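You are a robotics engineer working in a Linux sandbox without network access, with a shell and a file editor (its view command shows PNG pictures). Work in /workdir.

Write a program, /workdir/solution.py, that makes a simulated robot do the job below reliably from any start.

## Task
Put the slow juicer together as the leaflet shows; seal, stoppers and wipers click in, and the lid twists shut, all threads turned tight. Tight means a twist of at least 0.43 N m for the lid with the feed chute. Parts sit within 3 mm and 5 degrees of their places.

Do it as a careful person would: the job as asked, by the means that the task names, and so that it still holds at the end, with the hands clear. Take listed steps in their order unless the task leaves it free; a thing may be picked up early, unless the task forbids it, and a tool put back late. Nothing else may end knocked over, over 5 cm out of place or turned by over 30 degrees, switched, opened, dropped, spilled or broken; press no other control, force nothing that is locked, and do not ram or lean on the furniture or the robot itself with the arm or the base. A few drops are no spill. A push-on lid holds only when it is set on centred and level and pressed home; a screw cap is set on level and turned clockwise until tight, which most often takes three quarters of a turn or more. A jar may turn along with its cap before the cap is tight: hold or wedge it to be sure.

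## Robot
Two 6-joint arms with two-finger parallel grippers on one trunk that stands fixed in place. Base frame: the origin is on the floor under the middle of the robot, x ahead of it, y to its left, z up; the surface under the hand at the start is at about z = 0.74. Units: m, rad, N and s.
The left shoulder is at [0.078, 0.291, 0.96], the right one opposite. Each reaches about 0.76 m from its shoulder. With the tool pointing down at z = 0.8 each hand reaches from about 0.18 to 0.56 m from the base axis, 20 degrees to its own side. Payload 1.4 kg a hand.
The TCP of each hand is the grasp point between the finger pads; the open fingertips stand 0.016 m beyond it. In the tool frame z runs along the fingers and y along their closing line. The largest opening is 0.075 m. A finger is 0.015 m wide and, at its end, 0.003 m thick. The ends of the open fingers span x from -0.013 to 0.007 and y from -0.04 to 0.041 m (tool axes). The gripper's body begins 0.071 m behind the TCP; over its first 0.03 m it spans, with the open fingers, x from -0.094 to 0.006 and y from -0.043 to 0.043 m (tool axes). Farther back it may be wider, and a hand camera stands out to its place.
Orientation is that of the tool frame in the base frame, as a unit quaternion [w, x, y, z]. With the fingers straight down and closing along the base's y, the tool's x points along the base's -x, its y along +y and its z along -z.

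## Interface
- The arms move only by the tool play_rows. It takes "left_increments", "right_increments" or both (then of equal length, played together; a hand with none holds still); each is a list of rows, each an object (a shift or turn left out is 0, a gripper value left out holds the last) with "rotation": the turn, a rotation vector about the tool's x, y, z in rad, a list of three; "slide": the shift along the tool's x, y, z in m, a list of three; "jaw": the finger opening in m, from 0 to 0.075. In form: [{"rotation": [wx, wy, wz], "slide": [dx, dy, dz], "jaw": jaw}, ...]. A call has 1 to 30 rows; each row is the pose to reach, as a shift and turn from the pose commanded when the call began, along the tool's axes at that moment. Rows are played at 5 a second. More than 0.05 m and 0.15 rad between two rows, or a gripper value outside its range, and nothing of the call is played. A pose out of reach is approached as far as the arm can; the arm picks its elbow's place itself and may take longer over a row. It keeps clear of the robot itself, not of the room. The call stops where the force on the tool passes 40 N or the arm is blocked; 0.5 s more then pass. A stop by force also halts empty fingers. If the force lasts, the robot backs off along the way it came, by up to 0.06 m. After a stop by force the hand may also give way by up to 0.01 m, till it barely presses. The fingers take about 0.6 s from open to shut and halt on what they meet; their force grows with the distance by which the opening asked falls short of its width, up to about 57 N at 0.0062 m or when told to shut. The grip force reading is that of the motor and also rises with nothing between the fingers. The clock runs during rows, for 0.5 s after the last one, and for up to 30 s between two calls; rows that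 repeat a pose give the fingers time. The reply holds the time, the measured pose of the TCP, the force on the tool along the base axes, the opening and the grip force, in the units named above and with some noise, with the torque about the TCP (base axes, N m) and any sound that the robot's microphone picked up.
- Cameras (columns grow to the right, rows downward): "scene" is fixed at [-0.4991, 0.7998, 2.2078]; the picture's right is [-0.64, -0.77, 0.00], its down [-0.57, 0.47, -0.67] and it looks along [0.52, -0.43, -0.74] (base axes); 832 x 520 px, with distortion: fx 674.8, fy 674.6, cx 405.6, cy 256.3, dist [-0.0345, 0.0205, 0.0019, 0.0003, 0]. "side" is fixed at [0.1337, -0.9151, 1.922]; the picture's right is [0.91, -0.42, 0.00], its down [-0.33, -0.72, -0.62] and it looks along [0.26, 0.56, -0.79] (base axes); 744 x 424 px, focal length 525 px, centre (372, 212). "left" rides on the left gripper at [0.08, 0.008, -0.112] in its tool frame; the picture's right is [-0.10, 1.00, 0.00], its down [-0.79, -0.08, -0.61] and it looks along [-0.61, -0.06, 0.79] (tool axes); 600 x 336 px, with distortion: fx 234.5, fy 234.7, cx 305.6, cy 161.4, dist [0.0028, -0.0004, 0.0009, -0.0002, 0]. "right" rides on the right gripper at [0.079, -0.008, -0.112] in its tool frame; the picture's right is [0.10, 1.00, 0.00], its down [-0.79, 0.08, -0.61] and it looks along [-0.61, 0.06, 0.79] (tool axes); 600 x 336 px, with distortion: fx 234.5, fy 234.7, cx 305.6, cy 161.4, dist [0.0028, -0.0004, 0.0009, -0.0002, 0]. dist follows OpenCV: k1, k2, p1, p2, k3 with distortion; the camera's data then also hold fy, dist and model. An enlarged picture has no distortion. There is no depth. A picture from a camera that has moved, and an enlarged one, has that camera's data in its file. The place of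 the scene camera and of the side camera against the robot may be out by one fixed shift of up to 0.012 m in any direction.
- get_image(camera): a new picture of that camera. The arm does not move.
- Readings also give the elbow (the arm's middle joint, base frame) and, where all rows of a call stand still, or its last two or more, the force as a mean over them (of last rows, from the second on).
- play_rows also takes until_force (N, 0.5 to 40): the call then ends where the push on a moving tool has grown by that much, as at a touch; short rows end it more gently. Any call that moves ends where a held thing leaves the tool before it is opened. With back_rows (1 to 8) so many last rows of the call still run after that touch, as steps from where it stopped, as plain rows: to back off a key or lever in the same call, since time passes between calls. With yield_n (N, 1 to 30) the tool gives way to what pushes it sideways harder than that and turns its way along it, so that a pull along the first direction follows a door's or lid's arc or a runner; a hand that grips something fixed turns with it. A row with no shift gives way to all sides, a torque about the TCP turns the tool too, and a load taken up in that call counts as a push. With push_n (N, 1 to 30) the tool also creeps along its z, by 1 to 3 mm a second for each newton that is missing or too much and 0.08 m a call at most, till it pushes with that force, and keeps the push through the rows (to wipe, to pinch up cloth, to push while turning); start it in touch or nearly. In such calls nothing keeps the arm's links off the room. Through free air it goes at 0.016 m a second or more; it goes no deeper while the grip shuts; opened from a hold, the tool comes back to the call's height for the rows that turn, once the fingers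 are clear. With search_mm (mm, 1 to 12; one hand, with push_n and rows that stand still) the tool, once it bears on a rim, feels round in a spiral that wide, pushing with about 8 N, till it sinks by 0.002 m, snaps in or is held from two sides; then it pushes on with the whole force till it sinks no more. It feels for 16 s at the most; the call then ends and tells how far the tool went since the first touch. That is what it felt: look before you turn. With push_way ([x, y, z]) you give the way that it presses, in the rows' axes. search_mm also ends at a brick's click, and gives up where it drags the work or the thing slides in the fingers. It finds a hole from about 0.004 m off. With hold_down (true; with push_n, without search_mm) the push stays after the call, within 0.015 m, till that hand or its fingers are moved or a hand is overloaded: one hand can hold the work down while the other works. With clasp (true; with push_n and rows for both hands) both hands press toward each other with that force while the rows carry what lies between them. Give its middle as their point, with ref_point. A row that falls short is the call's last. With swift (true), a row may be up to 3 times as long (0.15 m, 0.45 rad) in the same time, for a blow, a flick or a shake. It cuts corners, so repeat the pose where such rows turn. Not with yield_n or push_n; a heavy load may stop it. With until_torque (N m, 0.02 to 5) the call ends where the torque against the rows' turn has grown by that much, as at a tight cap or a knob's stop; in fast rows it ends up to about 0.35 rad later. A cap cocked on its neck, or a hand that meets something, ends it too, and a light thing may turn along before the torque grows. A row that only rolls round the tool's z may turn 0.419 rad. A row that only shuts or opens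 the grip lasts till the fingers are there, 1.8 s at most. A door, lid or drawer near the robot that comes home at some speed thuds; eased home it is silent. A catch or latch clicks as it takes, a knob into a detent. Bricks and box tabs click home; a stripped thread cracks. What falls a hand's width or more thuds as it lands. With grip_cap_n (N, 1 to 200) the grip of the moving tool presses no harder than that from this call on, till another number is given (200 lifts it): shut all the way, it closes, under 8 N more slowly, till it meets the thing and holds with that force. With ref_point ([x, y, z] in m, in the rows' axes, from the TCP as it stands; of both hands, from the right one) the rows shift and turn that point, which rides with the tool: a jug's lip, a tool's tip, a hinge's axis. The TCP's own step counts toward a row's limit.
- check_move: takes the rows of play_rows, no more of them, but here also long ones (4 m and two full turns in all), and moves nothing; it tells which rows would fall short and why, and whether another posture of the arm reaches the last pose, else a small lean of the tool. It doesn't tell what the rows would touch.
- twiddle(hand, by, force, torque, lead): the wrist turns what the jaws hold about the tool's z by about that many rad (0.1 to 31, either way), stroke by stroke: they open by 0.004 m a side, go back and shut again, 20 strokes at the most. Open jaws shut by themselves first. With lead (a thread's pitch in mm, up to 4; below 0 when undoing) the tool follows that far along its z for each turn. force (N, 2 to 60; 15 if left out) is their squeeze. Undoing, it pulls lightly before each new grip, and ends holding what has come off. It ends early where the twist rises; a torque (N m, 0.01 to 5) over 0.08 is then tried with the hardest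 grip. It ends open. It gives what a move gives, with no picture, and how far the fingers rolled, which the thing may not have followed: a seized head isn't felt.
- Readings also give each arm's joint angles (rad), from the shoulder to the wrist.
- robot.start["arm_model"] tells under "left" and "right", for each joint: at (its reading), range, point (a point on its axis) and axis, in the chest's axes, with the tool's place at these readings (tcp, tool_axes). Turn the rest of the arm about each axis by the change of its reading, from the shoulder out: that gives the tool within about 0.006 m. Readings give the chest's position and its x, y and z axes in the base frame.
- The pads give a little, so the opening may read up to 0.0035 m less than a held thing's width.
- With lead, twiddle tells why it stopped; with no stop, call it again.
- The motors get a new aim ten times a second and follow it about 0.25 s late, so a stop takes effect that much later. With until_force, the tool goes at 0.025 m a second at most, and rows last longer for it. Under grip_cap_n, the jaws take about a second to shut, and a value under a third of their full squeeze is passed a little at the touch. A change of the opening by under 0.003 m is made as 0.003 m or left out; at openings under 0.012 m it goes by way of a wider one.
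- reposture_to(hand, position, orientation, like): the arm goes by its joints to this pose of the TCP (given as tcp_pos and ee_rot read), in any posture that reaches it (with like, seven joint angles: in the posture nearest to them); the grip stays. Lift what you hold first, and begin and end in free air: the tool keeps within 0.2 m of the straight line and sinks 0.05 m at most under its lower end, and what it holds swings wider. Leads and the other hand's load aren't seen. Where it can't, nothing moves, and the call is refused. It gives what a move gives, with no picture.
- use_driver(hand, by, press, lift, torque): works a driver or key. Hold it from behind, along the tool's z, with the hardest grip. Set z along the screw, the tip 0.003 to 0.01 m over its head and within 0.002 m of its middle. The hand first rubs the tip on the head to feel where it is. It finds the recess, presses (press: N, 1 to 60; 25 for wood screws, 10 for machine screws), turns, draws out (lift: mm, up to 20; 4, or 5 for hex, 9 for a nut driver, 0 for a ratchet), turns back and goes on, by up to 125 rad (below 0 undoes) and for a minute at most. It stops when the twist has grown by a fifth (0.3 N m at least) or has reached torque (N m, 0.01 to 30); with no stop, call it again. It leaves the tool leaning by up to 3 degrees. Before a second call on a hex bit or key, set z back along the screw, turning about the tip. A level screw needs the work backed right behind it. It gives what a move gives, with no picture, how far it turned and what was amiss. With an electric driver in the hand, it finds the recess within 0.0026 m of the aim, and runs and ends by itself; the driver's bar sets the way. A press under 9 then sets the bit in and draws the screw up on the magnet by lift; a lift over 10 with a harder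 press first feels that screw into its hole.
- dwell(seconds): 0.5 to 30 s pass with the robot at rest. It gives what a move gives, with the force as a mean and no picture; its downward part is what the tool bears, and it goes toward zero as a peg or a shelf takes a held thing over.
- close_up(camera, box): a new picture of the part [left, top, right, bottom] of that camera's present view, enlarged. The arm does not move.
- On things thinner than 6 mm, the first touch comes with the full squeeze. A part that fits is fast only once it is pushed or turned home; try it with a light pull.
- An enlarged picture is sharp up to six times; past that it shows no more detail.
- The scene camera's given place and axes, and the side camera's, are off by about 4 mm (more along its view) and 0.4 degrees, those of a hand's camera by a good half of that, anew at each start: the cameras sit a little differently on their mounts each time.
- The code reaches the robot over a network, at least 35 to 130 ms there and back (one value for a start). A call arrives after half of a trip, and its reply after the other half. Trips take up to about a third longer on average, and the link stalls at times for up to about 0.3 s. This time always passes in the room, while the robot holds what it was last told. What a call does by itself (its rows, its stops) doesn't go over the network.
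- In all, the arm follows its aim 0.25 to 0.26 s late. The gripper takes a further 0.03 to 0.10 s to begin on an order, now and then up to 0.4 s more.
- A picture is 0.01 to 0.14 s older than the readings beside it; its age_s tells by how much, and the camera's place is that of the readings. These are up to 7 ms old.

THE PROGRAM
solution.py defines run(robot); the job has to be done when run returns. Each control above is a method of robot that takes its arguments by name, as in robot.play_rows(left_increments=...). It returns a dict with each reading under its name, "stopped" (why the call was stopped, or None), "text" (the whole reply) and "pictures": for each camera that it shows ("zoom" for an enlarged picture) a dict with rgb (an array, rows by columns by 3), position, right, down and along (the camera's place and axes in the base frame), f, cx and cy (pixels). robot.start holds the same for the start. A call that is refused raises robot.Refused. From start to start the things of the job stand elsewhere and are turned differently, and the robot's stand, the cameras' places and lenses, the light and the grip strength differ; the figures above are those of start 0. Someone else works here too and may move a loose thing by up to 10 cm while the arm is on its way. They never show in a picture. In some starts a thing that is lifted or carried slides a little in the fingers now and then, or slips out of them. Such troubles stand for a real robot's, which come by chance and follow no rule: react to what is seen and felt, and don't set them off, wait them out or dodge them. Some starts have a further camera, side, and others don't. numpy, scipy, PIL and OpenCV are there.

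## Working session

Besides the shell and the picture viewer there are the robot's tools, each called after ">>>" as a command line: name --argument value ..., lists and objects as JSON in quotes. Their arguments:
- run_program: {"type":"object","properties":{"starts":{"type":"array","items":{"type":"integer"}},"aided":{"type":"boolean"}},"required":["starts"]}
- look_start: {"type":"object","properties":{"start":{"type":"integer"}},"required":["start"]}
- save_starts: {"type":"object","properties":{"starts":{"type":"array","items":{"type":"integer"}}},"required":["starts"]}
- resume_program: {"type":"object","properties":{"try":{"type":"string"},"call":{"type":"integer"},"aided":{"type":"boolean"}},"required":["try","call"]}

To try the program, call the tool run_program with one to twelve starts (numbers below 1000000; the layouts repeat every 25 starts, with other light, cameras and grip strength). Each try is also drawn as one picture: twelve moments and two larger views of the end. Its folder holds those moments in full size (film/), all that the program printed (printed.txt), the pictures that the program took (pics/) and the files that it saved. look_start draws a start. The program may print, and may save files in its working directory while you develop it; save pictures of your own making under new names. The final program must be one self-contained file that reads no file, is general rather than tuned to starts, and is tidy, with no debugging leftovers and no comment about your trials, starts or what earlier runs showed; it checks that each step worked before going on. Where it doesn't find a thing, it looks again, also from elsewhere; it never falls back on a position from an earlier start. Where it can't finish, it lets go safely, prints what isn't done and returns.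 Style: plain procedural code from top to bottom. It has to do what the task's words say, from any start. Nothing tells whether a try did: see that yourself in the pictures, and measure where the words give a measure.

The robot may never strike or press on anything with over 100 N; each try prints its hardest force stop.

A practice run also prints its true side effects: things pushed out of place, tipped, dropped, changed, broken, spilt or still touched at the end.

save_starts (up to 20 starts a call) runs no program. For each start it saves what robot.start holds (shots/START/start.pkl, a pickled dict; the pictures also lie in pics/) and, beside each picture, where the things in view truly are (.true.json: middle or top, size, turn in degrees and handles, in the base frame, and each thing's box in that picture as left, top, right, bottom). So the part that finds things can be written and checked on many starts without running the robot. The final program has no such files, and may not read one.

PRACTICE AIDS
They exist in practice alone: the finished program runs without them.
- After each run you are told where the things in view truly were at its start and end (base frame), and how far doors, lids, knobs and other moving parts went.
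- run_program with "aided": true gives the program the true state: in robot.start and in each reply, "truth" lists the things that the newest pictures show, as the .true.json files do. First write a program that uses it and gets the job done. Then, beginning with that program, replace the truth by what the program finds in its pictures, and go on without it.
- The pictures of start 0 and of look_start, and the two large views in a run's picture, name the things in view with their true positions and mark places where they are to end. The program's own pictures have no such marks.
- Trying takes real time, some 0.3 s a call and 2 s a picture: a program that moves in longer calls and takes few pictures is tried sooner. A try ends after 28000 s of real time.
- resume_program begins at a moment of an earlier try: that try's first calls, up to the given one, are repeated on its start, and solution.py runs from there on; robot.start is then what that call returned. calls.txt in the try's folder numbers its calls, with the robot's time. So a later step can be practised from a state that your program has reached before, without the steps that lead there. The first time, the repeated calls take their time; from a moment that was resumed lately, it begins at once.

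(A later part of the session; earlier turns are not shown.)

```bash
cd /workdir && cat src/25_robot.py src/30_state.py src/35_fit.py
```

```text
# ---------------------------------------------------------------- the robot's arms and hands

HANDS = ('left', 'right')
SIDE = {'left': 1, 'right': -1}
UPPER_ARM = np.array([0, 0, 0.264])
FOREARM = np.array([-0.06, 0, 0.245])
WRIST = np.array([0, 0, 0.0739])
GRIPPER = np.array([0.044, 0, 0.1664])
LOWEST = np.array([-2.5, -1.536, 0.55, -1.536, -1.536, -2.06])
HIGHEST = np.array([2.5, 2.06, 3.054, 1.536, 1.536, 2.06])
AXES = (Z, Y, Y, Y, X, Z)
WIDEST = 0.075


def finger(side):
    cuts = [(13.8, -5.8, -0.3, 2.7), (-12.9, -30.6, 0.8, 7.3), (-34, -46.4, 1.7, 15.9),
            (-53, -92, 2.5, 23.6), (-68, -92, 2.5, 23.6)]
    part = model([convex((x, side * y, z) for z, back, *faces in pair for x in (back, 6.3) for y in faces)
                  for pair in zip(cuts, cuts[1:])], 2)
    c = part['creases']
    part['creases'] = c[((abs(c[:, 5]) > 0.5) | (c[:, 2] > 0.005)) & (c[:, 2] > -0.052) & (c[:, 0] > -0.04)]
    return part


FINGERS = {1: finger(1), -1: finger(-1)}
PALM = model([block((-94, 6), (-43, 43), (-90, -66)), block((-92, -14), (-30, 30), (-200, -90))], 4)
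LENS = model([convex([(x, y, z) for y in (-22, 22) for x, z in ((70, -119), (89, -104), (104, -124), (85, -139))]),
              block((-14, 85), (-12, 12), (-138, -124))], 4)
LINK = model([block((-40, 40), (-42, 42), (-35, 290))], 15)
KNUCKLE = model([block((-40, 40), (-42, 42), (-15, 87))], 15)
TRUNK = model([block((-80, 155), (-425, 425), (700, 865))]
              + [lathe((0, 860, 0), (radius, 860, 0), (radius, top, 0), (0, top, 0), at=at)
                 for radius, top, at in ((45, 2200, (-40, 0)), (52, 1000, (60, 300)), (52, 1000, (60, -300)))], 50)


def shoulder(hand):
    return np.array([0.06, 0.3 * SIDE[hand], 0.96])


def links(hand, q):
    """The frames of the arm's six joints, each after its own turn, and of the tool."""
    frames = [pose(None, shoulder(hand))]
    for offset, axis, angle in zip((0 * X, 0.02 * X, UPPER_ARM, FOREARM, WRIST, 0 * X, GRIPPER), (*AXES, Z), (*q, 0)):
        frames.append(frames[-1] @ pose(turn(axis * angle), offset))
    return frames[1:]


def jacobian(hand, q):
    *frames, tool = links(hand, q)
    axes = np.array([f[:3, :3] @ axis for f, axis in zip(frames, AXES)])
    return np.c_[np.cross(axes, tool[:3, 3] - np.array(frames)[:, :3, 3]), axes].T


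def joints(hand, tools):
    """The joint angles for a tool pose, or for a stack of them."""
    r = tools[..., :3, :3]
    centre = tools[..., :3, 3] - r @ GRIPPER - shoulder(hand)
    q1 = np.arctan2(centre[..., 1], centre[..., 0])
    c, s = np.cos(q1)[..., None], np.sin(q1)[..., None]
    out, across = c * r[..., 0, :] + s * r[..., 1, :], c * r[..., 1, :] - s * r[..., 0, :]
    pitch = np.arctan2(out[..., 2], r[..., 2, 2]) % (2 * np.pi)
    u = norm(centre[..., :2]) - 0.02 - WRIST[2] * np.sin(pitch)
    v = centre[..., 2] - WRIST[2] * np.cos(pitch)
    a, b = norm(UPPER_ARM), norm(FOREARM)
    cosine = (u * u + v * v - a * a - b * b) / (2 * a * b)
    bend = np.arccos(np.clip(cosine, -1, 1))
    q2 = np.arctan2(u, v) - np.arctan2(b * np.sin(bend), a + b * np.cos(bend))
    q3 = bend + np.arctan2(-FOREARM[0], FOREARM[2])
    return np.stack([q1, q2, q3, pitch - q2 - q3, -np.arcsin(np.clip(across[..., 2], -1, 1)),
                     np.arctan2(across[..., 0], across[..., 1])], -1)


def slack(q):
    """How far joint angles stay within their limits, and the wrist in front of the shoulder."""
    pitches = np.cumsum(q[..., 1:4], -1)
    ahead = np.sin(pitches) @ [UPPER_ARM[2], FOREARM[2], WRIST[2]] + np.cos(pitches[..., 1]) * FOREARM[0]
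    return np.minimum(np.minimum(q - LOWEST, HIGHEST - q).min(-1), 3 * (ahead - 0.03))


def read_pose(reply, hand):
    w, *xyz = reply[hand + '_ee_rot']
    return pose(Rotation.from_quat([*xyz, w]).as_matrix(), reply[hand + '_tcp_pos'])


def camera_pose(picture):
    axes = np.array([picture['right'], picture['down'], picture['along']]).T
    return pose(Rotation.from_matrix(axes).as_matrix(), picture['position'])


def hand_solids(tool, opening):
    return [(PALM, tool)] + [(FINGERS[side], tool @ pose(None, side * opening / 2 * Y)) for side in (1, -1)]


def arm_solids(hand, q):
    frames = links(hand, q)
    return [(LINK, frames[1]), (LINK, frames[2] @ pose(turn(-0.08 * Y), -0.035 * X)), (KNUCKLE, frames[3])]

# ---------------------------------------------------------------- where things are, and how sure that is

PLACE = {}    # name -> pose, in the frame of its parent
PARENT = {}   # name -> what it rides on; absent for what stands in the room
ARMS = {hand + ' arm': hand for hand in HANDS}
VIEWS = {hand: [f'{hand} view {k}' for k in range(6)] for hand in HANDS}   # where a hand's camera has been
SIZES = dict.fromkeys([*PARTS, 'scene', 'side', *HANDS, 'left camera', 'right camera', *VIEWS['left'], *VIEWS['right']], 6)
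SIZES |= dict.fromkeys(ARMS, 11)
SLOT = {name: np.arange(end - size, end) for (name, size), end in zip(SIZES.items(), np.cumsum(list(SIZES.values())))}
DOUBT = np.zeros((sum(SIZES.values()),) * 2)   # the joint covariance of all poses, each along its own axes
OFFSETS = {hand: np.zeros(11) for hand in HANDS}   # errors of the six joints, and of the arm's place and lean
ANGLES = {}


def chain(name):
    return [name] + (chain(PARENT[name]) if name in PARENT else [])


def where(name):
    return where(PARENT[name]) @ PLACE[name] if name in PARENT else PLACE[name]


def put(name, m):
    PLACE[name] = inverse(where(PARENT[name])) @ m if name in PARENT else m


def pivot(name):
    return PARTS[name]['middle'] if name in PARTS else np.zeros(3)


def middle(name):
    return apply(where(name), pivot(name))


def sag(q):
    """How far the arm's weight bends each joint beyond its reading."""
    pitch, none = q[..., 1:4].sum(-1), 0 * q[..., 0]
    return DEG * np.stack([none, 0.2 * np.sin(q[..., 1]), none, 0.55 * np.sin(pitch),
                           0.47 * np.cos(pitch) * np.sin(q[..., 4]), none], -1)


def footing(hand, offsets):
    return shifted(turned(np.eye(4), [*offsets[9:], 0], shoulder(hand)), offsets[6:9])


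def arm_pose(hand, q, error=0.0):
    offsets = OFFSETS[hand] + error
    return footing(hand, offsets) @ links(hand, q + offsets[:6] + sag(q))[-1]


def tool_at(hand, q):
    """Where the hand truly is at these readings."""
    return arm_pose(hand, q) @ PLACE[hand]


def angles_for(hand, tools):
    """The readings at which the hand truly has a pose, or each of a stack of them."""
    q = joints(hand, inverse(footing(hand, OFFSETS[hand])) @ tools @ inverse(PLACE[hand])) - OFFSETS[hand][:6]
    return q - sag(q)


def freedoms(name):
    """How a thing's errors shift and turn it along its own axes."""
    if name not in ARMS:
        return np.eye(6)
    hand = ARMS[name]
    both = np.kron(np.eye(2), PLACE[name][:3, :3].T)
    leans = np.c_[np.cross([X, Y], PLACE[name][:3, 3] - shoulder(hand)), [X, Y]].T
    return both @ np.c_[jacobian(hand, ANGLES[hand] + OFFSETS[hand][:6]), np.eye(6, 3), leans]


def nudged(name, m, error):
    if name in ARMS:
        return arm_pose(ARMS[name], ANGLES[ARMS[name]], error)
    r = turn(error[3:])
    return m @ pose(r, error[:3] + pivot(name) - r @ pivot(name))


def spread(shift, angle, axes=np.eye(3)):
    """A covariance from a shift in mm and an angle in degrees (one or three each, along the given axes)."""
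    both = np.kron(np.eye(2), axes)
    return both @ np.diag(np.r_[np.ones(3) * shift * MM, np.ones(3) * angle * DEG] ** 2) @ both.T


def loosen(name, shift, angle, frame=None):
    """Grow a thing's uncertainty, along the axes of the room or of a frame."""
    axes = where(name)[:3, :3].T @ (np.eye(3) if frame is None else frame[:3, :3])
    DOUBT[np.ix_(SLOT[name], SLOT[name])] += spread(shift, angle, axes)


def forget(name, keep=0.0):
    DOUBT[SLOT[name]] *= keep
    DOUBT[:, SLOT[name]] *= keep


def assume(name, m, shift, angle):
    """Take a thing to be at pose m, whatever was known of it."""
    put(name, m)
    forget(name)
    loosen(name, shift, angle)


def slopes_of(nodes, name, base, points, pulls):
    """How far the errors of the nodes move points of one thing along pulls, as seen from another."""
    columns = []
    for node in nodes:
        axes = where(node)[:3, :3]
        sign = (node in chain(name)) - (base is not None and node in chain(base))
        columns.append(sign * np.c_[pulls @ axes, np.cross(points - middle(node), pulls) @ axes] @ freedoms(node))
    return np.hstack(columns)


def slots(nodes):
    return np.concatenate([SLOT[node] for node in nodes])


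def nodes_of(*names):
    return list(dict.fromkeys(node for name in names if name for node in chain(name)))


def attach(name, parent):
    """Let a thing ride on another, or on none, from where it is now."""
    nodes = nodes_of(name, parent)
    m, centre = where(name), middle(name)
    axes = m[:3, :3].T
    moves = slopes_of(nodes, name, parent, np.tile(centre, (3, 1)), axes)
    turns = slopes_of(nodes, name, parent, centre + axes[[1, 2, 0]], axes[[2, 0, 1]]) - moves[[2, 0, 1]]
    change = np.eye(len(DOUBT))
    change[np.ix_(SLOT[name], slots(nodes))] = np.vstack([moves, turns])
    DOUBT[:] = change @ DOUBT @ change.T
    PARENT.pop(name, None)
    if parent:
        PARENT[name] = parent
    put(name, m)


def doubt_of(name, base, directions, point=None):
    """The covariance of a thing's place along some directions, as seen from another thing."""
    nodes = nodes_of(name, base)
    at = middle(name) if point is None else point
    slopes = slopes_of(nodes, name, base, np.tile(at, (len(directions), 1)), np.array(directions))
    return slopes @ DOUBT[np.ix_(slots(nodes), slots(nodes))] @ slopes.T


def track(hand, q):
    """Follow an arm's reading. What its model leaves unexplained fades as it moves."""
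    arm = hand + ' arm'
    old, new = PLACE.get(arm, np.eye(4)), arm_pose(hand, q)
    way = norm(new[:3, 3] - old[:3, 3]) + 0.15 * norm(turn_of(new @ inverse(old)))
    ANGLES[hand], PLACE[arm] = q, new
    keep = np.exp(-way / 0.25)
    PLACE[hand] = between(np.eye(4), PLACE[hand], keep)
    forget(hand, keep)
    fresh = np.sqrt(1 - keep ** 2)
    loosen(hand, 1.0 * fresh, 0.35 * fresh)


def accept(nodes, normal, right):
    """Take over a measurement, given as normal equations: it also corrects all that is tied to the nodes."""
    chosen = slots(nodes)
    gain = DOUBT[:, chosen] @ np.linalg.inv(np.eye(len(chosen)) + normal @ DOUBT[np.ix_(chosen, chosen)])
    errors = gain @ right
    DOUBT[:] -= gain @ normal @ DOUBT[chosen]
    DOUBT[:] = (DOUBT + DOUBT.T) / 2
    for name in PLACE:
        PLACE[name] = nudged(name, PLACE[name], errors[SLOT[name]])
    for arm, hand in ARMS.items():
        OFFSETS[hand] += errors[SLOT[arm]]

# ---------------------------------------------------------------- fitting models to pictures

OPEN_HAND = dict(FINGERS[1], solids=[], middle=np.zeros(3), creases=np.vstack(
    [FINGERS[side]['creases'] + np.eye(13)[1] * side * WIDEST / 2 for side in (1, -1)]))
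MODELS = PARTS | dict.fromkeys(HANDS, OPEN_HAND)
OPENING = dict.fromkeys(HANDS, WIDEST)
DICE = np.random.default_rng(0)


def robot_in_view(camera):
    """The robot's solids that may hide things from a camera: each with the camera's pose in it, and a margin."""
    solids = [(TRUNK, np.eye(4), 0.0)] if camera not in PARENT else []
    for hand in HANDS:
        own = PARENT.get(camera) == hand
        solids += [(part, m, (1 if own else 2.5) * MM) for part, m in hand_solids(where(hand), OPENING[hand])]
        if not own:
            solids += [(part, m, 5 * MM) for part, m in [(LENS, where(hand))] + arm_solids(hand, ANGLES[hand])]
    return [(part, inverse(m) @ where(camera), margin) for part, m, margin in solids]


def blank_shot(picture, camera):
    return {'camera': camera, 'f': picture['f'], 'centre': np.array([picture['cx'], picture['cy']]),
            'size': np.array(picture['rgb'].shape[1::-1]), 'robot': robot_in_view(camera)}


def make_shot(picture, camera):
    """An undistorted picture in brightness and two colour channels, with its level of grain."""
    mix = np.array([[0.45, 0.65, 0.35], [0.8, -0.8, 0.0], [0.35, 0.35, -0.7]], np.float32)
    image = cv2.GaussianBlur(cv2.transform(picture['rgb'].astype(np.float32), mix), (0, 0), 0.9)
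    grain = np.percentile(norm(image[2::3, ::3] - image[:-2:3, ::3]), 35) / 2
    return dict(blank_shot(picture, camera), rgb=picture['rgb'], image=image, grain=grain, fields={})


def project(shot, points):
    p = apply(inverse(where(shot['camera'])), points)
    return shot['centre'] + shot['f'] * p[..., :2] / np.maximum(p[..., 2:], 1e-3), p[..., 2]


def scale_at(shot, name):
    return shot['f'] / max(project(shot, middle(name))[1], 0.07)


def behind_robot(shot, points):
    local = apply(inverse(where(shot['camera'])), points)
    hidden = np.zeros(len(points), bool)
    for solid, camera, margin in shot['robot']:
        hidden[~hidden] = hides(solid, apply(camera, local[~hidden]), camera[:3, 3], margin)
    return hidden


def edge_points(shot, name, rough=False):
    """The part's edge points that the picture should show: in its frame, as pixels, and the pixels' normals.

    If rough, only some of them, whatever the picture's frame and other things cut off.
    """
    part, m, eye = MODELS[name], where(name), where(shot['camera'])[:3, 3]
    local_eye = apply(inverse(m), eye)
    points, along, outward = outline(part, local_eye)
    pixels, depth = project(shot, apply(m, points))
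    keep = (depth > 0.02) & (pixels > 4).all(1) & (pixels < shot['size'] - 5).all(1)
    if rough:
        keep = np.arange(len(points)) % (len(points) // 90 + 1) == 0
    if part['clear'] < 2:
        keep[keep] = ~hides(part, (points + 0.4 * MM * outward)[keep], local_eye)
    if name in PARTS and not rough:
        lifted = apply(m, points + 0.6 * MM * outward + 1.5 * MM * unit(local_eye - points))
        for other in PLACE:
            if other != name and other in PARTS and (name == 'base' or not PARTS[other]['clear']) and keep.any():
                back = inverse(where(other))
                keep[keep] = ~hides(PARTS[other], apply(back, lifted[keep]), apply(back, eye))
        keep[keep] = ~behind_robot(shot, apply(m, points[keep]))
    points, pixels = points[keep], pixels[keep]
    tangent = unit(project(shot, apply(m, points + 0.1 * MM * along[keep]))[0] - pixels)
    return points, pixels, tangent[:, ::-1] * [1, -1]


def edges_across(shot, pixels, normals, reach):
    """The strongest edges within reach along each normal: their offsets and strengths (0 to 1)."""
    offsets = np.arange(-reach - 2, reach + 3, dtype=np.float32)
    line = pixels[:, None] + offsets[:, None] * normals[:, None]
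    colour = 0
    for aside in (-3, -1.5, 0, 1.5, 3):
        at = (line + aside * normals[:, None, ::-1] * [1, -1]).astype(np.float32)
        colour = colour + cv2.remap(shot['image'], at, None, cv2.INTER_LINEAR, borderMode=cv2.BORDER_REPLICATE)
    slope = norm(colour[:, 2:] - colour[:, :-2]).astype(np.float32) / 10
    before, here, after = slope[:, :-2], slope[:, 1:-1], slope[:, 2:]
    floor = 1.3 * shot['grain'] + 0.25
    strength = here ** 2 / (here ** 2 + floor ** 2 * 2) * np.sqrt(here / (here + 5 * floor))
    strength *= np.minimum(1, 1.6 * here / (cv2.dilate(slope, np.ones((1, 9), np.uint8))[:, 1:-1] + 1e-6))
    strength *= (here > before) & (here >= after)
    exact = offsets[2:-2] + np.clip(0.5 * (after - before) / (2 * here - before - after + 1e-6), -0.5, 0.5)
    best = np.argsort(-strength, 1)[:, :6]
    return np.take_along_axis(exact, best, 1), np.take_along_axis(strength, best, 1)


def scan(shot, name, reach):
    """Gather the picture's edges near the model's."""
    points, pixels, normals = edge_points(shot, name)
    if len(points) < 6:
        return None
    scale = scale_at(shot, name)
    offsets, strengths = edges_across(shot, pixels, normals, int(np.clip(reach * scale, 5, 45)))
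    return dict(shot=shot, name=name, points=points, pixels=pixels, normals=normals, scale=scale,
                offsets=offsets, strengths=strengths)


def match(s, width):
    """Soft choice among the edges near each model point: the miss in pixels, its weight, and the support."""
    world = apply(where(s['name']), s['points'])
    gap = s['offsets'] - ((project(s['shot'], world)[0] - s['pixels']) * s['normals']).sum(1)[:, None]
    likely = s['strengths'] * np.exp(-0.5 * gap ** 2 / max((width * s['scale']) ** 2, 0.64 + (0.2 * MM * s['scale']) ** 2))
    total = likely.sum(1)
    return world, (likely * gap).sum(1) / (total + 1e-9), total / (total + 0.2), likely.max(1)


def pixel_slopes(nodes, shot, name, world, normals):
    """How the errors of the nodes move the pixels of a thing's points along their normals."""
    camera = where(shot['camera'])
    p = apply(inverse(camera), world)
    pulls = np.c_[normals, -(normals * p[:, :2]).sum(1) / p[:, 2]] * shot['f'] / p[:, 2:]
    return slopes_of(nodes, name, shot['camera'], world, pulls @ camera[:3, :3].T)


def edge_field(shot, shrink):
    """The picture's edges, made smaller, as cosine and sine of twice their direction."""
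    if shrink not in shot['fields']:
        small = cv2.resize(shot['image'], None, fx=1 / shrink, fy=1 / shrink, interpolation=cv2.INTER_AREA)
        gx, gy = (cv2.Sobel(small, -1, *k, scale=1 / 8) for k in ((1, 0), (0, 1)))
        xx, yy, xy = (gx * gx).sum(2), (gy * gy).sum(2), (gx * gy).sum(2)
        power = xx + yy
        level = 0.7 * power + 0.3 * cv2.dilate(power, np.ones((5, 5), np.uint8)) + (1.2 + shot['grain']) ** 2
        shot['fields'][shrink] = cv2.GaussianBlur(np.dstack([xx - yy, 2 * xy]) / level[..., None], (0, 0), 0.8)
    return shot['fields'][shrink]


def agreement(shot, columns, rows, normals, shrink):
    """How well each row of pixels lies on edges across the normals, in the picture made smaller."""
    nx, ny = normals.T.astype(np.float32)
    found = cv2.remap(edge_field(shot, shrink), (columns + 0.5) / shrink - 0.5, (rows + 0.5) / shrink - 0.5, cv2.INTER_LINEAR)
    return found.reshape(len(rows), -1) @ np.stack([nx * nx - ny * ny, 2 * nx * ny], 1).ravel() / len(nx)


def search(shot, name, nodes, doubt):
    """Sample the ways in which the doubt can move a thing's outline, coarse to fine, for the one that suits best.

    Gives how the nodes' errors move the outline's points along their normals, and how far these have to move.
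    """
    points, pixels, normals = edge_points(shot, name)
    pick = np.linspace(0, len(points) - 1, min(len(points), 150)).astype(int)
    world, pixels, normals = apply(where(name), points[pick]), pixels[pick], normals[pick]
    slopes = np.stack([pixel_slopes(nodes, shot, name, world, 0 * normals + axis) for axis in np.eye(2)], 1)
    values, vectors = np.linalg.eigh(doubt)
    modes, sizes, _ = np.linalg.svd(slopes.reshape(-1, len(doubt)) @ vectors * np.sqrt(values.clip(0)), False)
    modes, sizes = (modes * sizes).T[:6].astype(np.float32), sizes[:6] / np.sqrt(len(pick))
    scale = scale_at(shot, name)
    finest = max(1.25, 0.4 * MM * scale)
    blur = max(finest, min(sizes[0] / 3, scale * MODELS[name]['radius'] / 8))
    samples = 1.4 * DICE.standard_normal((4000 if sizes[0] > 2 * finest else 800, 6), np.float32)
    while True:
        moves = (samples @ modes).reshape(len(samples), -1, 2)
        scores = agreement(shot, *(moves[..., k] + np.float32(pixels[:, k]) for k in (0, 1)), normals, round(blur))
        scores *= 1 - 0.008 * (samples ** 2).sum(1)
        if blur < 0.7 * finest:
            break
        steps = DICE.standard_normal((30, 40, 6)) * np.minimum(0.7, 0.7 * blur / (sizes + 1e-9))
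        samples = (samples[np.argsort(-scores)[:40]] + steps).reshape(-1, 6).astype(np.float32)
        blur /= 1.5
    trust = np.clip(scores.max() / 0.12 - 1, 0, 1) / np.sqrt(len(pick) / 10) / (0.8 * MM * scale)
    return trust * np.einsum('nij,ni->nj', slopes, normals), trust * (moves[np.argmax(scores)] * normals).sum(1)


def fit(views):
    """The poses that lay the models' edges on those of the pictures; views are (shot, name) pairs.

    Nothing is changed. Gives the normal equations, the fitted poses, and each view's support (0 to 1).
    """
    nodes = nodes_of(*(node for shot, name in views for node in (name, shot['camera'])))
    before = {node: PLACE[node] for node in nodes}
    prior = doubt = DOUBT[np.ix_(slots(nodes), slots(nodes))]
    errors, normal, right = np.zeros(len(prior)), np.zeros_like(prior), np.zeros(len(prior))

    def solve():
        after = prior @ np.linalg.inv(np.eye(len(prior)) + normal @ prior)
        for node, error in zip(nodes, np.split(after @ right, np.cumsum([SIZES[node] for node in nodes]))):
            PLACE[node] = nudged(node, before[node], error)
        return after @ right, after

    def width_of(shot, name):
        points, _, normals = edge_points(shot, name)
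        if len(points) < 8:
            return 0.0
        slopes = pixel_slopes(nodes, shot, name, apply(where(name), points), normals)
        return np.sqrt((slopes @ doubt * slopes).sum(1).mean()) / scale_at(shot, name)

    for shot, name in views:
        if width_of(shot, name) > 0.5 * MM:
            slopes, moves = search(shot, name, nodes, doubt)
            normal += slopes.T @ slopes
            right += slopes.T @ (moves + slopes @ errors)
            errors, doubt = solve()
    widths = [np.clip(width_of(shot, name), 0.7 * MM, 2 * MM) for shot, name in views]
    for wide, narrow in ((1.0, 0.5), (0.35, 0.0)):
        scans = [scan(shot, name, 3 * wide * width + MM) for (shot, name), width in zip(views, widths)]
        for share in np.linspace(wide, narrow, 3):
            normal, right = 0 * normal, 0 * right
            for s, width in zip(scans, widths):
                if s:
                    world, miss, weight, _ = match(s, share * width)
                    noise = (0.25 + ((0.2 * MM) ** 2 + (0.3 * share * width) ** 2) * s['scale'] ** 2) * max(1, len(miss) / 40)
                    slopes = pixel_slopes(nodes, s['shot'], s['name'], world, s['normals'])
                    weighted = slopes.T * weight / noise
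                    normal += weighted @ slopes
                    right += weighted @ ((1.3 if share else 1) * miss + slopes @ errors)
            errors, doubt = solve()
    result = {'equations': (nodes, normal, right), 'where': {name: where(name) for _, name in views},
              'support': np.array([match(s, 0)[3].mean() if s else 0.0 for s in scans]),
              'count': np.array([len(s['points']) if s else 0 for s in scans])}
    PLACE.update(before)
    return result
```

```bash
cd /workdir && cat src/40_plan.py src/45_move.py
```

```text
# ---------------------------------------------------------------- room to move, and ways to hold a part

# name -> what it goes on, its place there, and at what heights above that (mm) its way in begins,
# becomes narrow, and the part can be let go
SEATS = {
    'brush': ('base', (76, -52, 10), 30, 30, 0),
    'cup': ('base', (128, 0, 10), 4, 3.5, 0.5),
    'beaker': ('base', (-128, 0, 10), 4, 3.5, 0.5),
    'sieve': ('beaker', (0, 0, 75), 20, 6, 4),
    'drum': ('base', (0, 0, 140), 34, 13.7, 0),
    'seal': ('drum', (0, 0, 0.2), 76, 15, 4),
    'juice stopper': ('drum', (-96, 0, 34), 36, 12, 4),
    'pulp stopper': ('drum', (96, 0, 34), 36, 12, 4),
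    'frame': ('drum', (0, 0, 15), 61, 61, 14),
    'wiper 1': ('frame', (53.2, 0, 5), 56, 37.4, 16),
    'wiper 2': ('frame', (-53.2, 0, 5), 56, 37.4, 16),
    'strainer': ('drum', (0, 0, 15), 61, 8, 3),
    'auger': ('drum', (0, 0, 25), 51, 9, 0),
    'lid': ('drum', (0, 0, 64), 12, 12, 6),
    'funnel': ('lid', (0, 0, 63), 12, 12, 0),
    'pusher': ('funnel', (0, 0, -46.8), 83, 61.8, 0),
}
HEADINGS = np.arange(0, 360, 10)
ACROSS = [angle for angle in HEADINGS if abs(wrap(angle, 180)) <= 30]
# name -> faces to pinch: radius and height of their top edge, thickness, slope, depth of the grip, headings
PINCHES = {
    'brush': [(0, top, 11.8, 0, 16, np.roll(HEADINGS, -9)) for top in (60, 106)],
    'cup': [(36.6, 105, 2.5, 0, 20, HEADINGS)],
    'beaker': [(36.6, 95, 2.5, 0, 20, HEADINGS)],
    'sieve': [(36, 28.8, 10, 0, 10, HEADINGS)],
    'drum': [(62, 76, 4, 0, 22, HEADINGS)],
    'seal': [(0, 25, 42, 0, 8.5, HEADINGS)],
    'juice stopper': [(0, 25.7, 25, 0, 12, HEADINGS)],
    'pulp stopper': [(0, 25.7, 29.6, 0, 12, HEADINGS)],
    'frame': [(49.4, 45, 2.5, 0, 9, [a for a in HEADINGS if 40 <= a % 180 <= 140])],
    'wiper 1': [(0, 54, 4.4, 0, 14, (0, 180)), (0, 54, 11.6, 0, 14, (90, 270))],
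    'strainer': [(45.4, 58, 4, 0, 9, HEADINGS)],
    'auger': [(0, 50, 15.6, 0, 14, HEADINGS)],
    'lid': [(0, 75, 44.8, 0, 35, HEADINGS)],
    'funnel': [(44.7, 36, 2.7, 41, 17, HEADINGS)],
    'pusher': [(0, 98, 27.8, 0, 14, HEADINGS)],
    'base': [(59.8, 150, 4.4, 3, 8.5, HEADINGS)],
}
PINCHES['wiper 2'] = PINCHES['wiper 1']
# after how many degrees a part looks as in the leaflet again (all others are round), and after how many it fits again
LOOKS = {'brush': 360, 'drum': 360, 'frame': 180, 'wiper 1': 180, 'wiper 2': 180}
FITS = LOOKS | {'brush': 10}
LIE_DOWN = ('seal', 'juice stopper', 'pulp stopper', 'pusher')
FAR = 0.02
SPARE = 5 * MM
HAND_BALLS = np.array([(-44, 0, -170, 50), (-44, 0, -125, 50), (-44, 0, -85, 50), (40, 0, -125, 25), (85, 0, -120, 32)]) * MM


def thin_out(points, spacing):
    return points[np.unique((points / spacing).round(), axis=0, return_index=True)[1]]


def hand_cloud():
    """Points on the hand: place, the share of the opening that moves them, and the room that they want."""
    rows = []
    for side, part in FINGERS.items():
        points = np.vstack([skin(s, 2.5 * MM) for s in part['solids']])
        for chosen, spacing, room in ((points[:, 2] > -0.015, 4, 0), (points[:, 2] <= -0.015, 10, 2)):
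            rows += [(*p, side / 2, room * MM) for p in thin_out(points[chosen], spacing * MM)]
    rows += [(*p, 0, 7 * MM) for part in (PALM, LENS) for p in thin_out(part['skin'], 0.022)]
    return np.array(rows)


CLOUD = hand_cloud()


def hand_points(opening):
    return CLOUD[:, :3] + np.outer(CLOUD[:, 3] * opening, Y)


def make_grips(name, pinches):
    """The ways to hold a part, by kind and heading: tool poses in its frame, and each kind's thickness and tilt."""
    around = np.array([standing(None, angle * DEG) for angle in HEADINGS])
    found = []
    for radius, top, width, slope, depth, headings in pinches:
        pad = np.array([(x, 0, z) for z in np.arange(13.8, -40 if radius else 1, -1.5)
                        for x in np.arange(6.2, -18.7 + 0.93 * z if radius else -6, -1.5)]) * MM
        for tilt, flip in itertools.product(np.arange(-80, 81, 5) * DEG, (0, np.pi) if radius else (0,)):
            leaning = turn(-tilt * Y) @ np.diag([-1.0, 1, -1])
            face = pad @ leaning.T
            low = face[:, 2].min() + depth * MM
            tools = (around @ pose(turn(slope * DEG * Y), [radius * MM, 0, top * MM]) @ standing(None, np.pi / 2 + flip)
                     @ pose(leaning, [-face[face[:, 2] < low, 0].mean(), 0, -low]))
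            points = apply(tools[HEADINGS == headings[0]][0], hand_points((width + 5) * MM))
            if (distance(PARTS[name], points) > CLOUD[:, 4] - 0.5 * MM).all():
                found.append((tools, np.isin(HEADINGS, headings), width * MM, tilt))
    return dict(zip(('tool', 'valid', 'width', 'tilt'), map(np.array, zip(*found))))


GRIPS = {name: make_grips(name, pinches) for name, pinches in PINCHES.items()}
TOUCHES = {name: make_grips(name, [(0, top, opening, 0, 0.1, headings)]) for name, top, opening, headings in (
    ('seal', 25, 24, HEADINGS), ('juice stopper', 25.7, 0, HEADINGS), ('pulp stopper', 25.7, 0, HEADINGS),
    ('wiper 1', 54, 0, ACROSS), ('wiper 2', 54, 0, ACROSS))}


def gaps_to(part, m, points, room):
    """The gaps between points that want some room and a part at pose m, up to FAR."""
    p = apply(inverse(m), points)
    near = np.flatnonzero((np.abs(p - part['box'][0]) < part['box'][1] + FAR).all(1))
    gaps = np.full(len(points), FAR)
    gaps[near] = np.minimum(FAR, distance(part, p[near]) - room[near])
    return gaps


def held_by(hand):
    return next((name for name in PARTS if PARENT.get(name) == hand), None)


def other(hand):
    return HANDS[hand == 'left']


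def obstacles(skip=()):
    return [(PARTS[name], where(name)) for name in PLACE
            if name in PARTS and name not in skip and chain(name)[-1] not in ARMS]


def whole_arm(hand, q):
    tool = tool_at(hand, q)
    return hand_solids(tool, OPENING[hand]) + [(LENS, tool)] + arm_solids(hand, q)


def balls(hand, q):
    """Balls that wrap an arm from its elbow on, and its load: their middles and radii."""
    frames, load = links(hand, q), held_by(hand)
    on_tool = list(HAND_BALLS) + [(x, side * OPENING[hand] / 2, z, r) for side in (1, -1) for x, z, r in ((0, 0, 0.018), (-0.02, -0.04, 0.035))]
    on_tool += [(*apply(PLACE[load], pivot(load)), PARTS[load]['radius'])] if load else []
    centres = np.vstack([apply(frames[-1], np.array(on_tool)[:, :3]), np.linspace(frames[2][:3, 3], frames[3][:3, 3], 5)])
    return centres, np.r_[np.array(on_tool)[:, 3], [0.058] * 5]


def apart(hand, way, others):
    """The gap between the two arms at each of one arm's readings, with the other at any of its own."""
    centres, radii = map(np.concatenate, zip(*(balls(other(hand), q) for q in others)))
    own = [balls(hand, q) for q in way]
    return np.array([(norm(c[:, None] - centres) - r[:, None] - radii).min() for c, r in own])


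def gaps_of(poses, points, room, things):
    """The least gap, at each of the poses, between points that ride on it and the things."""
    points = (points @ poses[:, :3, :3].transpose(0, 2, 1) + poses[:, None, :3, 3]).reshape(-1, 3)
    room = np.tile(room, len(poses))
    centre, half = (points.max(0) + points.min(0)) / 2, np.ptp(points, axis=0) / 2
    gaps = np.minimum(FAR, points[:, 2] - room - TABLE)
    for part, m in things:
        if (np.abs(apply(m, part['middle']) - centre) < half + part['radius'] + FAR).all():
            gaps = np.minimum(gaps, gaps_to(part, m, points, room + 5 * MM * (part is TRUNK)))
    return gaps.reshape(len(poses), -1).min(1)


def clearance(tools, opening, things, load=None):
    """The least gap, at each pose, between the hand with its load and the things, the mats and the trunk."""
    points, room = hand_points(opening), CLOUD[:, 4]
    if load:
        carried = apply(PLACE[load], thin_out(PARTS[load]['skin'], 0.01))
        points, room = np.vstack([points, carried]), np.r_[room, np.zeros(len(carried))]
    return gaps_of(np.array(tools), points, room, things + [(TRUNK, np.eye(4))])


def arm_room(hand, way, things):
    """The least gap, at each reading, between the things and the arm from its elbow to the hand."""
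    joints_at = np.array([[frame[:3, 3] for frame in links(hand, q)[2:5]] for q in way])
    points = np.concatenate([np.linspace(joints_at[:, 0], joints_at[:, 1], 7), joints_at[None, :, 2]])
    gaps = [distance(part, apply(inverse(m), points.reshape(-1, 3))).reshape(8, -1).min(0) for part, m in things
            if apply(m, part['middle'])[2] + part['radius'] > points[..., 2].min() - 0.07]
    return np.min(gaps + [np.ones(len(way))], 0) - 0.05


def way_out(tools):
    """The direction in which open fingers leave a part: as nearly upward as their faces allow."""
    across = tools[..., :3, 1]
    return unit(Z - across * across[..., 2:])


def along(tools, direction, lengths):
    out = np.repeat(tools[..., None, :, :], len(lengths), -3)
    out[..., :3, 3] += np.asarray(direction)[..., None, :] * np.array(lengths)[:, None]
    return out


def effort(hand, ways):
    """How awkward each row of tool poses is for the arm; infinite where one is out of reach."""
    q = angles_for(hand, ways)
    margin = slack(q).min(-1)
    return np.where(margin > 0.09, 0.06 / np.maximum(margin, 0.09) + 0.25 * (q[..., 4] ** 2).max(-1), np.inf)


def grip_costs(name, m, rise):
    """The cost, for each hand, of each grip on a part at pose m that is to be lifted by rise."""
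    grips = GRIPS[name]
    tools = m @ grips['tool']
    usable = grips['valid'] & (np.abs(tools[..., 2, 1]) < (0.75 if name == 'funnel' else 0.45))
    tools = tools[usable]
    ways = np.concatenate([along(tools, way_out(tools), [0, 0.05]), along(tools, Z, [rise])], -3)
    costs = np.full((2, *usable.shape), np.inf)
    costs[:, usable] = [effort(hand, ways) + 0.3 * np.arccos(-tools[:, 2, 2].clip(-1, 1)) ** 2
                        + 3 * max(-SIDE[hand] * m[1, 3] - 0.1, 0) for hand in HANDS]
    return costs


def crowding(hand, tool, opening, things):
    """What the lack of room for the open hand costs."""
    gap = min(clearance(along(tool, way_out(tool), [0, 0.012, 0.03, 0.05]), opening, things).min(),
              arm_room(hand, [angles_for(hand, tool)], things)[0] - 0.01)
    return 2 * MM / gap - 2 * MM / FAR if gap > 0.7 * MM else np.inf


def seat_of(name):
    parent, at, *_ = SEATS[name]
    return where(parent) @ pose(None, np.array(at) * MM)


def way_in(name):
    return np.array(SEATS[name][2:]) * MM


def rest_tilts(name):
    """The tilts at which a part can rest on a level top."""
    points = PARTS[name]['skin']
    side = np.c_[norm(points[:, :2]), points[:, 2] - points[:, 2].mean()]
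    profile = np.vstack([side, side * [-1, 1]])
    hull = ConvexHull(profile)
    tilts = [np.arctan2(nr, -nz) for (nr, nz, _), ends in zip(hull.equations, hull.simplices)
             if nr > -1e-6 and np.prod(profile[ends] @ [nz, -nr]) < -MM ** 2]
    return sorted(np.abs(tilts))


def floor_under(points, margin=0.0):
    """The height of the table or mat under each point, with the mats made wider by a margin."""
    on_mat = [(np.abs(apply(inverse(where(name)), points)[..., :2]) < PARTS[name]['box'][1][:2] + margin).all(-1)
              for name in MATS if name in PLACE]
    return np.where(np.any([points[..., 0] < -np.inf] + on_mat, 0), MAT, TABLE)


def resting(name, rotation, point):
    """The pose in which a part, so turned, rests with its middle over a point."""
    m = pose(rotation, point - rotation @ pivot(name))
    points = apply(m, PARTS[name]['skin'])
    return shifted(m, ((floor_under(points) if name in SEATS else TABLE) - points[:, 2]).max() * Z)


def free_places(name, count):
    """Poses in which a part can be put down on or between the mats, clear of their edges and of all else."""
    points, things = thin_out(PARTS[name]['skin'], 0.012), obstacles([name, *MATS])
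    tilts = [tilt for tilt in rest_tilts(name) if tilt < 100 * DEG] if name in LIE_DOWN else [0]
    found = []
    for _ in range(20 * count):
        spot = [apply(where(mat), DICE.uniform(-1, 1, 3) * [0.17, 0.14, 0]) for mat in MATS]
        rotation = turn(DICE.uniform(0, 2 * np.pi) * Z) @ turn(DICE.choice(tilts) * Y)
        m = resting(name, rotation, spot[0] + (spot[1] - spot[0]) * DICE.choice([0, 1, DICE.random()]))
        foot = apply(m, points[(points @ rotation[2]) < (points @ rotation[2]).min() + 0.009])
        if np.ptp([floor_under(foot, margin) for margin in (-0.015, 0.015)]) == 0 and all(
                gaps_to(part, at, apply(m, points), 0 * points[:, 0]).min() >= FAR for part, at in things):
            found.append(m)
        if len(found) == count:
            break
    return found


def cheapest_move(name, symmetry, places=()):
    """The first move of the cheapest chain that brings a part to its seat, by way of any of the places.

    Gives the chain's cost, the hand, the kind and heading of its grip, the part's next pose, and
    whether that is its seat.
    """
    grips, things = GRIPS[name], obstacles([name])
    top, _, low = way_in(name)
    poses = [where(name), shifted(seat_of(name), low * Z), *places]
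    costs = np.array([grip_costs(name, m, top + 0.012 - low if k == 1 else 0.045) for k, m in enumerate(poses)])
    costs = costs.reshape(*costs.shape[:3], -1, symmetry.get(name, 10) // 10)
    alike, checked = costs.min(3), set()
    while True:
        to_go, levels = np.where(np.arange(len(poses)) == 1, 0, np.inf), []
        for _ in range(3 if places else 1):
            setting = alike + to_go[:, None, None, None]
            moves = alike + setting.min(0) + 0.15 * grips['tilt'][:, None] ** 2 + 1
            levels.append((setting, moves))
            to_go = np.where(np.arange(len(poses)) == 1, 0, moves.min((1, 2, 3)))
        if np.isinf(to_go[0]):
            return np.inf, None
        at, holds = 0, []
        for setting, moves in levels[::-1]:
            if at != 1:
                hand, kind, k = np.unravel_index(np.argmin(moves[at]), moves.shape[1:])
                at, here = np.argmin(setting[:, hand, kind, k]), at
                holds += [(place, hand, kind, np.argmin(costs[place, hand, kind, :, k]), k) for place in (here, at)]
        tools = [grips['tool'][kind].reshape(*costs.shape[3:], 4, 4)[j, k] for _, _, kind, j, k in holds]
        if checked.issuperset(holds):
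            (_, hand, kind, _, _), place = holds[0], holds[1][0]
            return to_go[0], dict(hand=HANDS[hand], grip=tools[0], width=grips['width'][kind], seat=place == 1,
                                  goal=poses[place] @ tools[1] @ inverse(tools[0]))
        for hold, tool in zip(holds, tools):
            place, hand, kind, *_ = hold
            if hold not in checked:
                opening = grips['width'][kind] + 2 * (2 * MM if place == 1 else SPARE)
                costs[hold] += crowding(HANDS[hand], poses[place] @ tool, opening, things)
                alike[place] = costs[place].min(2)
                checked.add(hold)


def next_move(name):
    cost, move = cheapest_move(name, LOOKS)
    print('direct', name, cost)
    if cost > 3.5:
        cost, move = cheapest_move(name, FITS, free_places(name, 200) if name != 'brush' else ())
        print('via', name, cost, move and move['seat'])
    if not move:
        raise Setback(f'no grip brings the {name} to its place')
    return move

# ---------------------------------------------------------------- moving the arms

LINE = {}      # the robot, and its last reply
HEARD = []     # the sounds of each call
AIM = {}       # hand -> the joint angles last commanded
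WANT = {}      # hand -> the readings that this aim is meant to bring about
TRIM = {}      # hand -> what the joints have been found to need beyond that
LOAD = {}      # hand -> the weight that it bears
ADRIFT = set()  # hands whose aim the robot has changed by itself
STIFFNESS = np.array([80, 80, 80, 10, 10, 10])
SHAKE = np.array([0.5, 0.7, -0.7, 0.7, 0.7, 0.7]) * DEG
CALMING = [(-1) ** k * size for k, size in enumerate(np.linspace(1.5, 0.5, 8))] + [0]


class Setback(Exception):
    """A step did not go as planned."""


def call(control, **arguments):
    reply = LINE['reply'] = getattr(LINE['robot'], control)(**arguments)
    HEARD.append(reply.get('heard') or '')
    for hand in HANDS:
        track(hand, joints(hand, read_pose(reply, hand)))
        OPENING[hand] = reply[hand + '_opening']
    return reply


def aim_for(hand, q, down=0.0, twist=0.0):
    """The command under which the soft joints stand at q, bear the hand's load, press down and twist clockwise."""
    return q + TRIM[hand] + np.array([0, 0, LOAD[hand] - down, 0, 0, -twist]) @ jacobian(hand, q) / STIFFNESS


def rows_for(hand, aims, **more):
    back = inverse(links(hand, AIM[hand])[-1])
    rows, last = [], np.zeros(3)
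    for step in (back @ links(hand, q)[-1] for q in aims):
        short = turn_of(step)
        last = min(short, short - 2 * np.pi * unit(short), key=lambda vector: norm(vector - last))
        rows.append({'slide': step[:3, 3].tolist(), 'rotation': last.tolist(), **more})
    return rows


def allowed(ways):
    """Whether the robot would take its hands along these readings without meeting itself."""
    rows = {hand + '_increments': rows_for(hand, way) for hand, way in ways.items()}
    return 'would meet' not in LINE['robot'].check_move(**rows)['text']


def play(aims, jaws=None, **options):
    """Send joint aims, a list for each hand. Tells whether they were played to their end."""
    count = max(map(len, aims.values()))
    for first in range(0, count, 24):
        rows = {}
        for hand, way in aims.items():
            way = [way[min(k, len(way) - 1)] for k in range(first, min(first + 24, count))]
            jaw = {'jaw': float(np.clip(jaws[hand], 0, WIDEST))} if jaws else {}
            rows[hand + '_increments'] = rows_for(hand, way, **jaw)
            AIM[hand] = way[-1]
            loosen(hand, 0.3, 0.08)
        reply = call('play_rows', **rows, **options)
        if reply['stopped'] or any('out of reach' in key for key in reply):
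            for hand in aims:
                AIM[hand] = WANT[hand] = ANGLES[hand]
                TRIM[hand] = np.zeros(6)
                ADRIFT.add(hand)
            return False
    return True


def renew_aim(hand):
    """Give the arm a known aim where it stands; for free air only."""
    m = links(hand, ANGLES[hand])[-1]
    q = joints(hand, m)
    call('reposture_to', hand=hand, position=m[:3, 3].tolist(),
         orientation=np.roll(Rotation.from_matrix(m[:3, :3]).as_quat(), 1).tolist(),
         like=LINE['reply'][hand + '_joint angles'])
    AIM[hand] = WANT[hand] = q
    ADRIFT.discard(hand)


def in_steps(hand, corners, stride=0.03):
    """Joint angles from the first corner through the others, so close that the tool's steps stay within stride."""
    way = []
    for a, b in zip(corners, corners[1:]):
        rates = [jacobian(hand, q) @ (b - a) for q in (a, (a + b) / 2, b)]
        count = int(max(max(norm(rate[:3]), 0.3 * norm(rate[3:])) for rate in rates) / stride) + 1
        way += list(np.linspace(a, b, count + 1)[1:])
    return way


def follow(ways, calm=False, tremble=0.0, down=(0,), twist=0.0, jaws=None, **options):
    """Lead the hands along lists of readings, pressing down with a force for each; the last force stays.

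    Shaking frees the joints from their friction.
    """
    aims = {}
    for hand, way in ways.items():
        rows = [aim_for(hand, q, down[min(k, len(down) - 1)], twist) for k, q in enumerate(way)]
        shaken = [row + tremble * (-1) ** (len(way) - k) * SHAKE for k, row in enumerate(rows)]
        aims[hand] = in_steps(hand, [AIM[hand], shaken[0]], 0.04) + shaken[1:]
        aims[hand] += [rows[-1] + size * SHAKE for size in (CALMING if calm else [0])]
        WANT[hand] = way[-1]
    return play(aims, jaws, **options)


def straight(hand, goal, stride=0.02):
    """Readings along a straight line to a pose."""
    start = tool_at(hand, WANT[hand])
    count = int(max(norm(goal[:3, 3] - start[:3, 3]), 0.25 * norm(turn_of(goal @ inverse(start)))) / stride) + 1
    way = angles_for(hand, np.array([between(start, goal, (k + 1) / count) for k in range(count)]))
    if slack(way).min() < 0.02:
        raise Setback(f'the {hand} hand cannot reach that far')
    return list(way)


def glide(goals, stride=0.02, **options):
    if not follow({hand: straight(hand, goal, stride) for hand, goal in goals.items()}, **options):
        raise Setback('a hand was stopped')


def settle(goals, stride=0.012):
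    """Glide through free air, come to rest, and learn from what the joints still miss."""
    glide(goals, stride, tremble=0.7, calm=True)
    for hand in goals:
        miss = WANT[hand] - ANGLES[hand]
        print('    settle',hand,miss/DEG,(jacobian(hand,ANGLES[hand])[:3]@miss/MM).round(1))
        TRIM[hand] = np.clip(TRIM[hand] + miss - np.clip(0.7 * miss, -0.3 * DEG, 0.3 * DEG), -3 * DEG, 3 * DEG)


def set_jaws(jaws, **options):
    return play({hand: [AIM[hand]] for hand in jaws}, jaws, **options)


def raised(hand, q, height):
    """Readings that hold the hand higher up: straight above if the arm can do that, else by a swing."""
    above = angles_for(hand, shifted(tool_at(hand, q), height * Z))
    return above if slack(above) > 0.06 else q + np.array([0, -2, 0, 1, 0, 0]) * height


def route(hand, end):
    """Readings from the present ones to end that keep the arm and its load clear of everything."""
    start, load, things = WANT[hand], held_by(hand), obstacles()
    detours = [[]] + [[raised(hand, start, a), raised(hand, end, b)]
                      for a, b in sorted(itertools.product((0, 0.06, 0.12, 0.2, 0.3), repeat=2), key=sum)[1:]]
    for size in np.linspace(0.1, 0.5, 60):
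        first, last = (raised(hand, q, 0.2 * DICE.random()) for q in (start, end))
        detours.append([first, (first + last) / 2 + [0, -0.3, 0, 0.15, 0, 0] + size * DICE.normal(size=6), last])
    best = -np.inf, None
    for corners in detours:
        if corners and slack(np.array(corners)).min() < min(0.06, slack(start), slack(end)):
            continue
        way = np.array([start] + in_steps(hand, [start, *corners, end]))
        tools = np.array([tool_at(hand, q) for q in way])
        length = np.r_[0, np.cumsum(norm(np.diff(tools[:, :3, 3], axis=0)))]
        gaps = np.array([clearance(tools, OPENING[hand], things, load), arm_room(hand, way, things),
                         apart(hand, way, [WANT[other(hand)]]) - 0.03])
        ends = np.minimum(gaps[:, :1] + 0.1 * length, gaps[:, -1:] + 0.1 * (length[-1] - length))
        spare = min((gaps - np.minimum(ends - MM, 0.9 * FAR)).min(), 0)
        if (spare > best[0] and (gaps > np.minimum(ends - 4 * MM, 6 * MM)).all()
                and allowed({hand: way[::-1][::len(way) // 25 + 1][::-1]})):
            narrow = np.minimum(gaps[0, 1:], gaps[0, :-1]) < 0.015
            best = spare, [q for a, b, slow in zip(way, way[1:], narrow) for q in np.linspace(a, b, 2 + 2 * slow)[1:]]
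        if best[0] == 0:
            break
    return best[1]


def travel(hand, goal, needed=True):
    """Take a hand to a pose round all that is in the way. Tells whether there was a way."""
    if hand in ADRIFT:
        renew_aim(hand)
    way = route(hand, angles_for(hand, goal))
    if needed and not way and travel(other(hand), resting_pose(other(hand), 0.3), False):
        way = route(hand, angles_for(hand, goal))
    if way:
        TRIM[hand] = np.zeros(6)
        if not follow({hand: way}):
            raise Setback(f'the {hand} hand was stopped on its way')
    elif needed:
        raise Setback(f'there is no free way for the {hand} hand')
    return bool(way)


def hovering(hand, x, y, z, outward, tilt):
    """A pose with the fingers down and tilted ahead; y and the turn outward count toward the hand's own side."""
    rotation = turn(SIDE[hand] * outward * DEG * Z) @ turn(-tilt * DEG * Y) @ np.diag([-1.0, 1, -1])
    return pose(rotation, [x, SIDE[hand] * y, z])


def resting_pose(hand, aside=0.0):
    """A pose over the hand's own mat, or swung aside from there by some length."""
    return turned(hovering(hand, 0.34, 0.33, 1.0, 0, 15), aside / 0.28 * SIDE[hand] * Z, shoulder(hand))


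def go_home(*hands):
    for hand in hands:
        if norm(where(hand)[:3, 3] - resting_pose(hand)[:3, 3]) > 0.03:
            travel(hand, resting_pose(hand))
```

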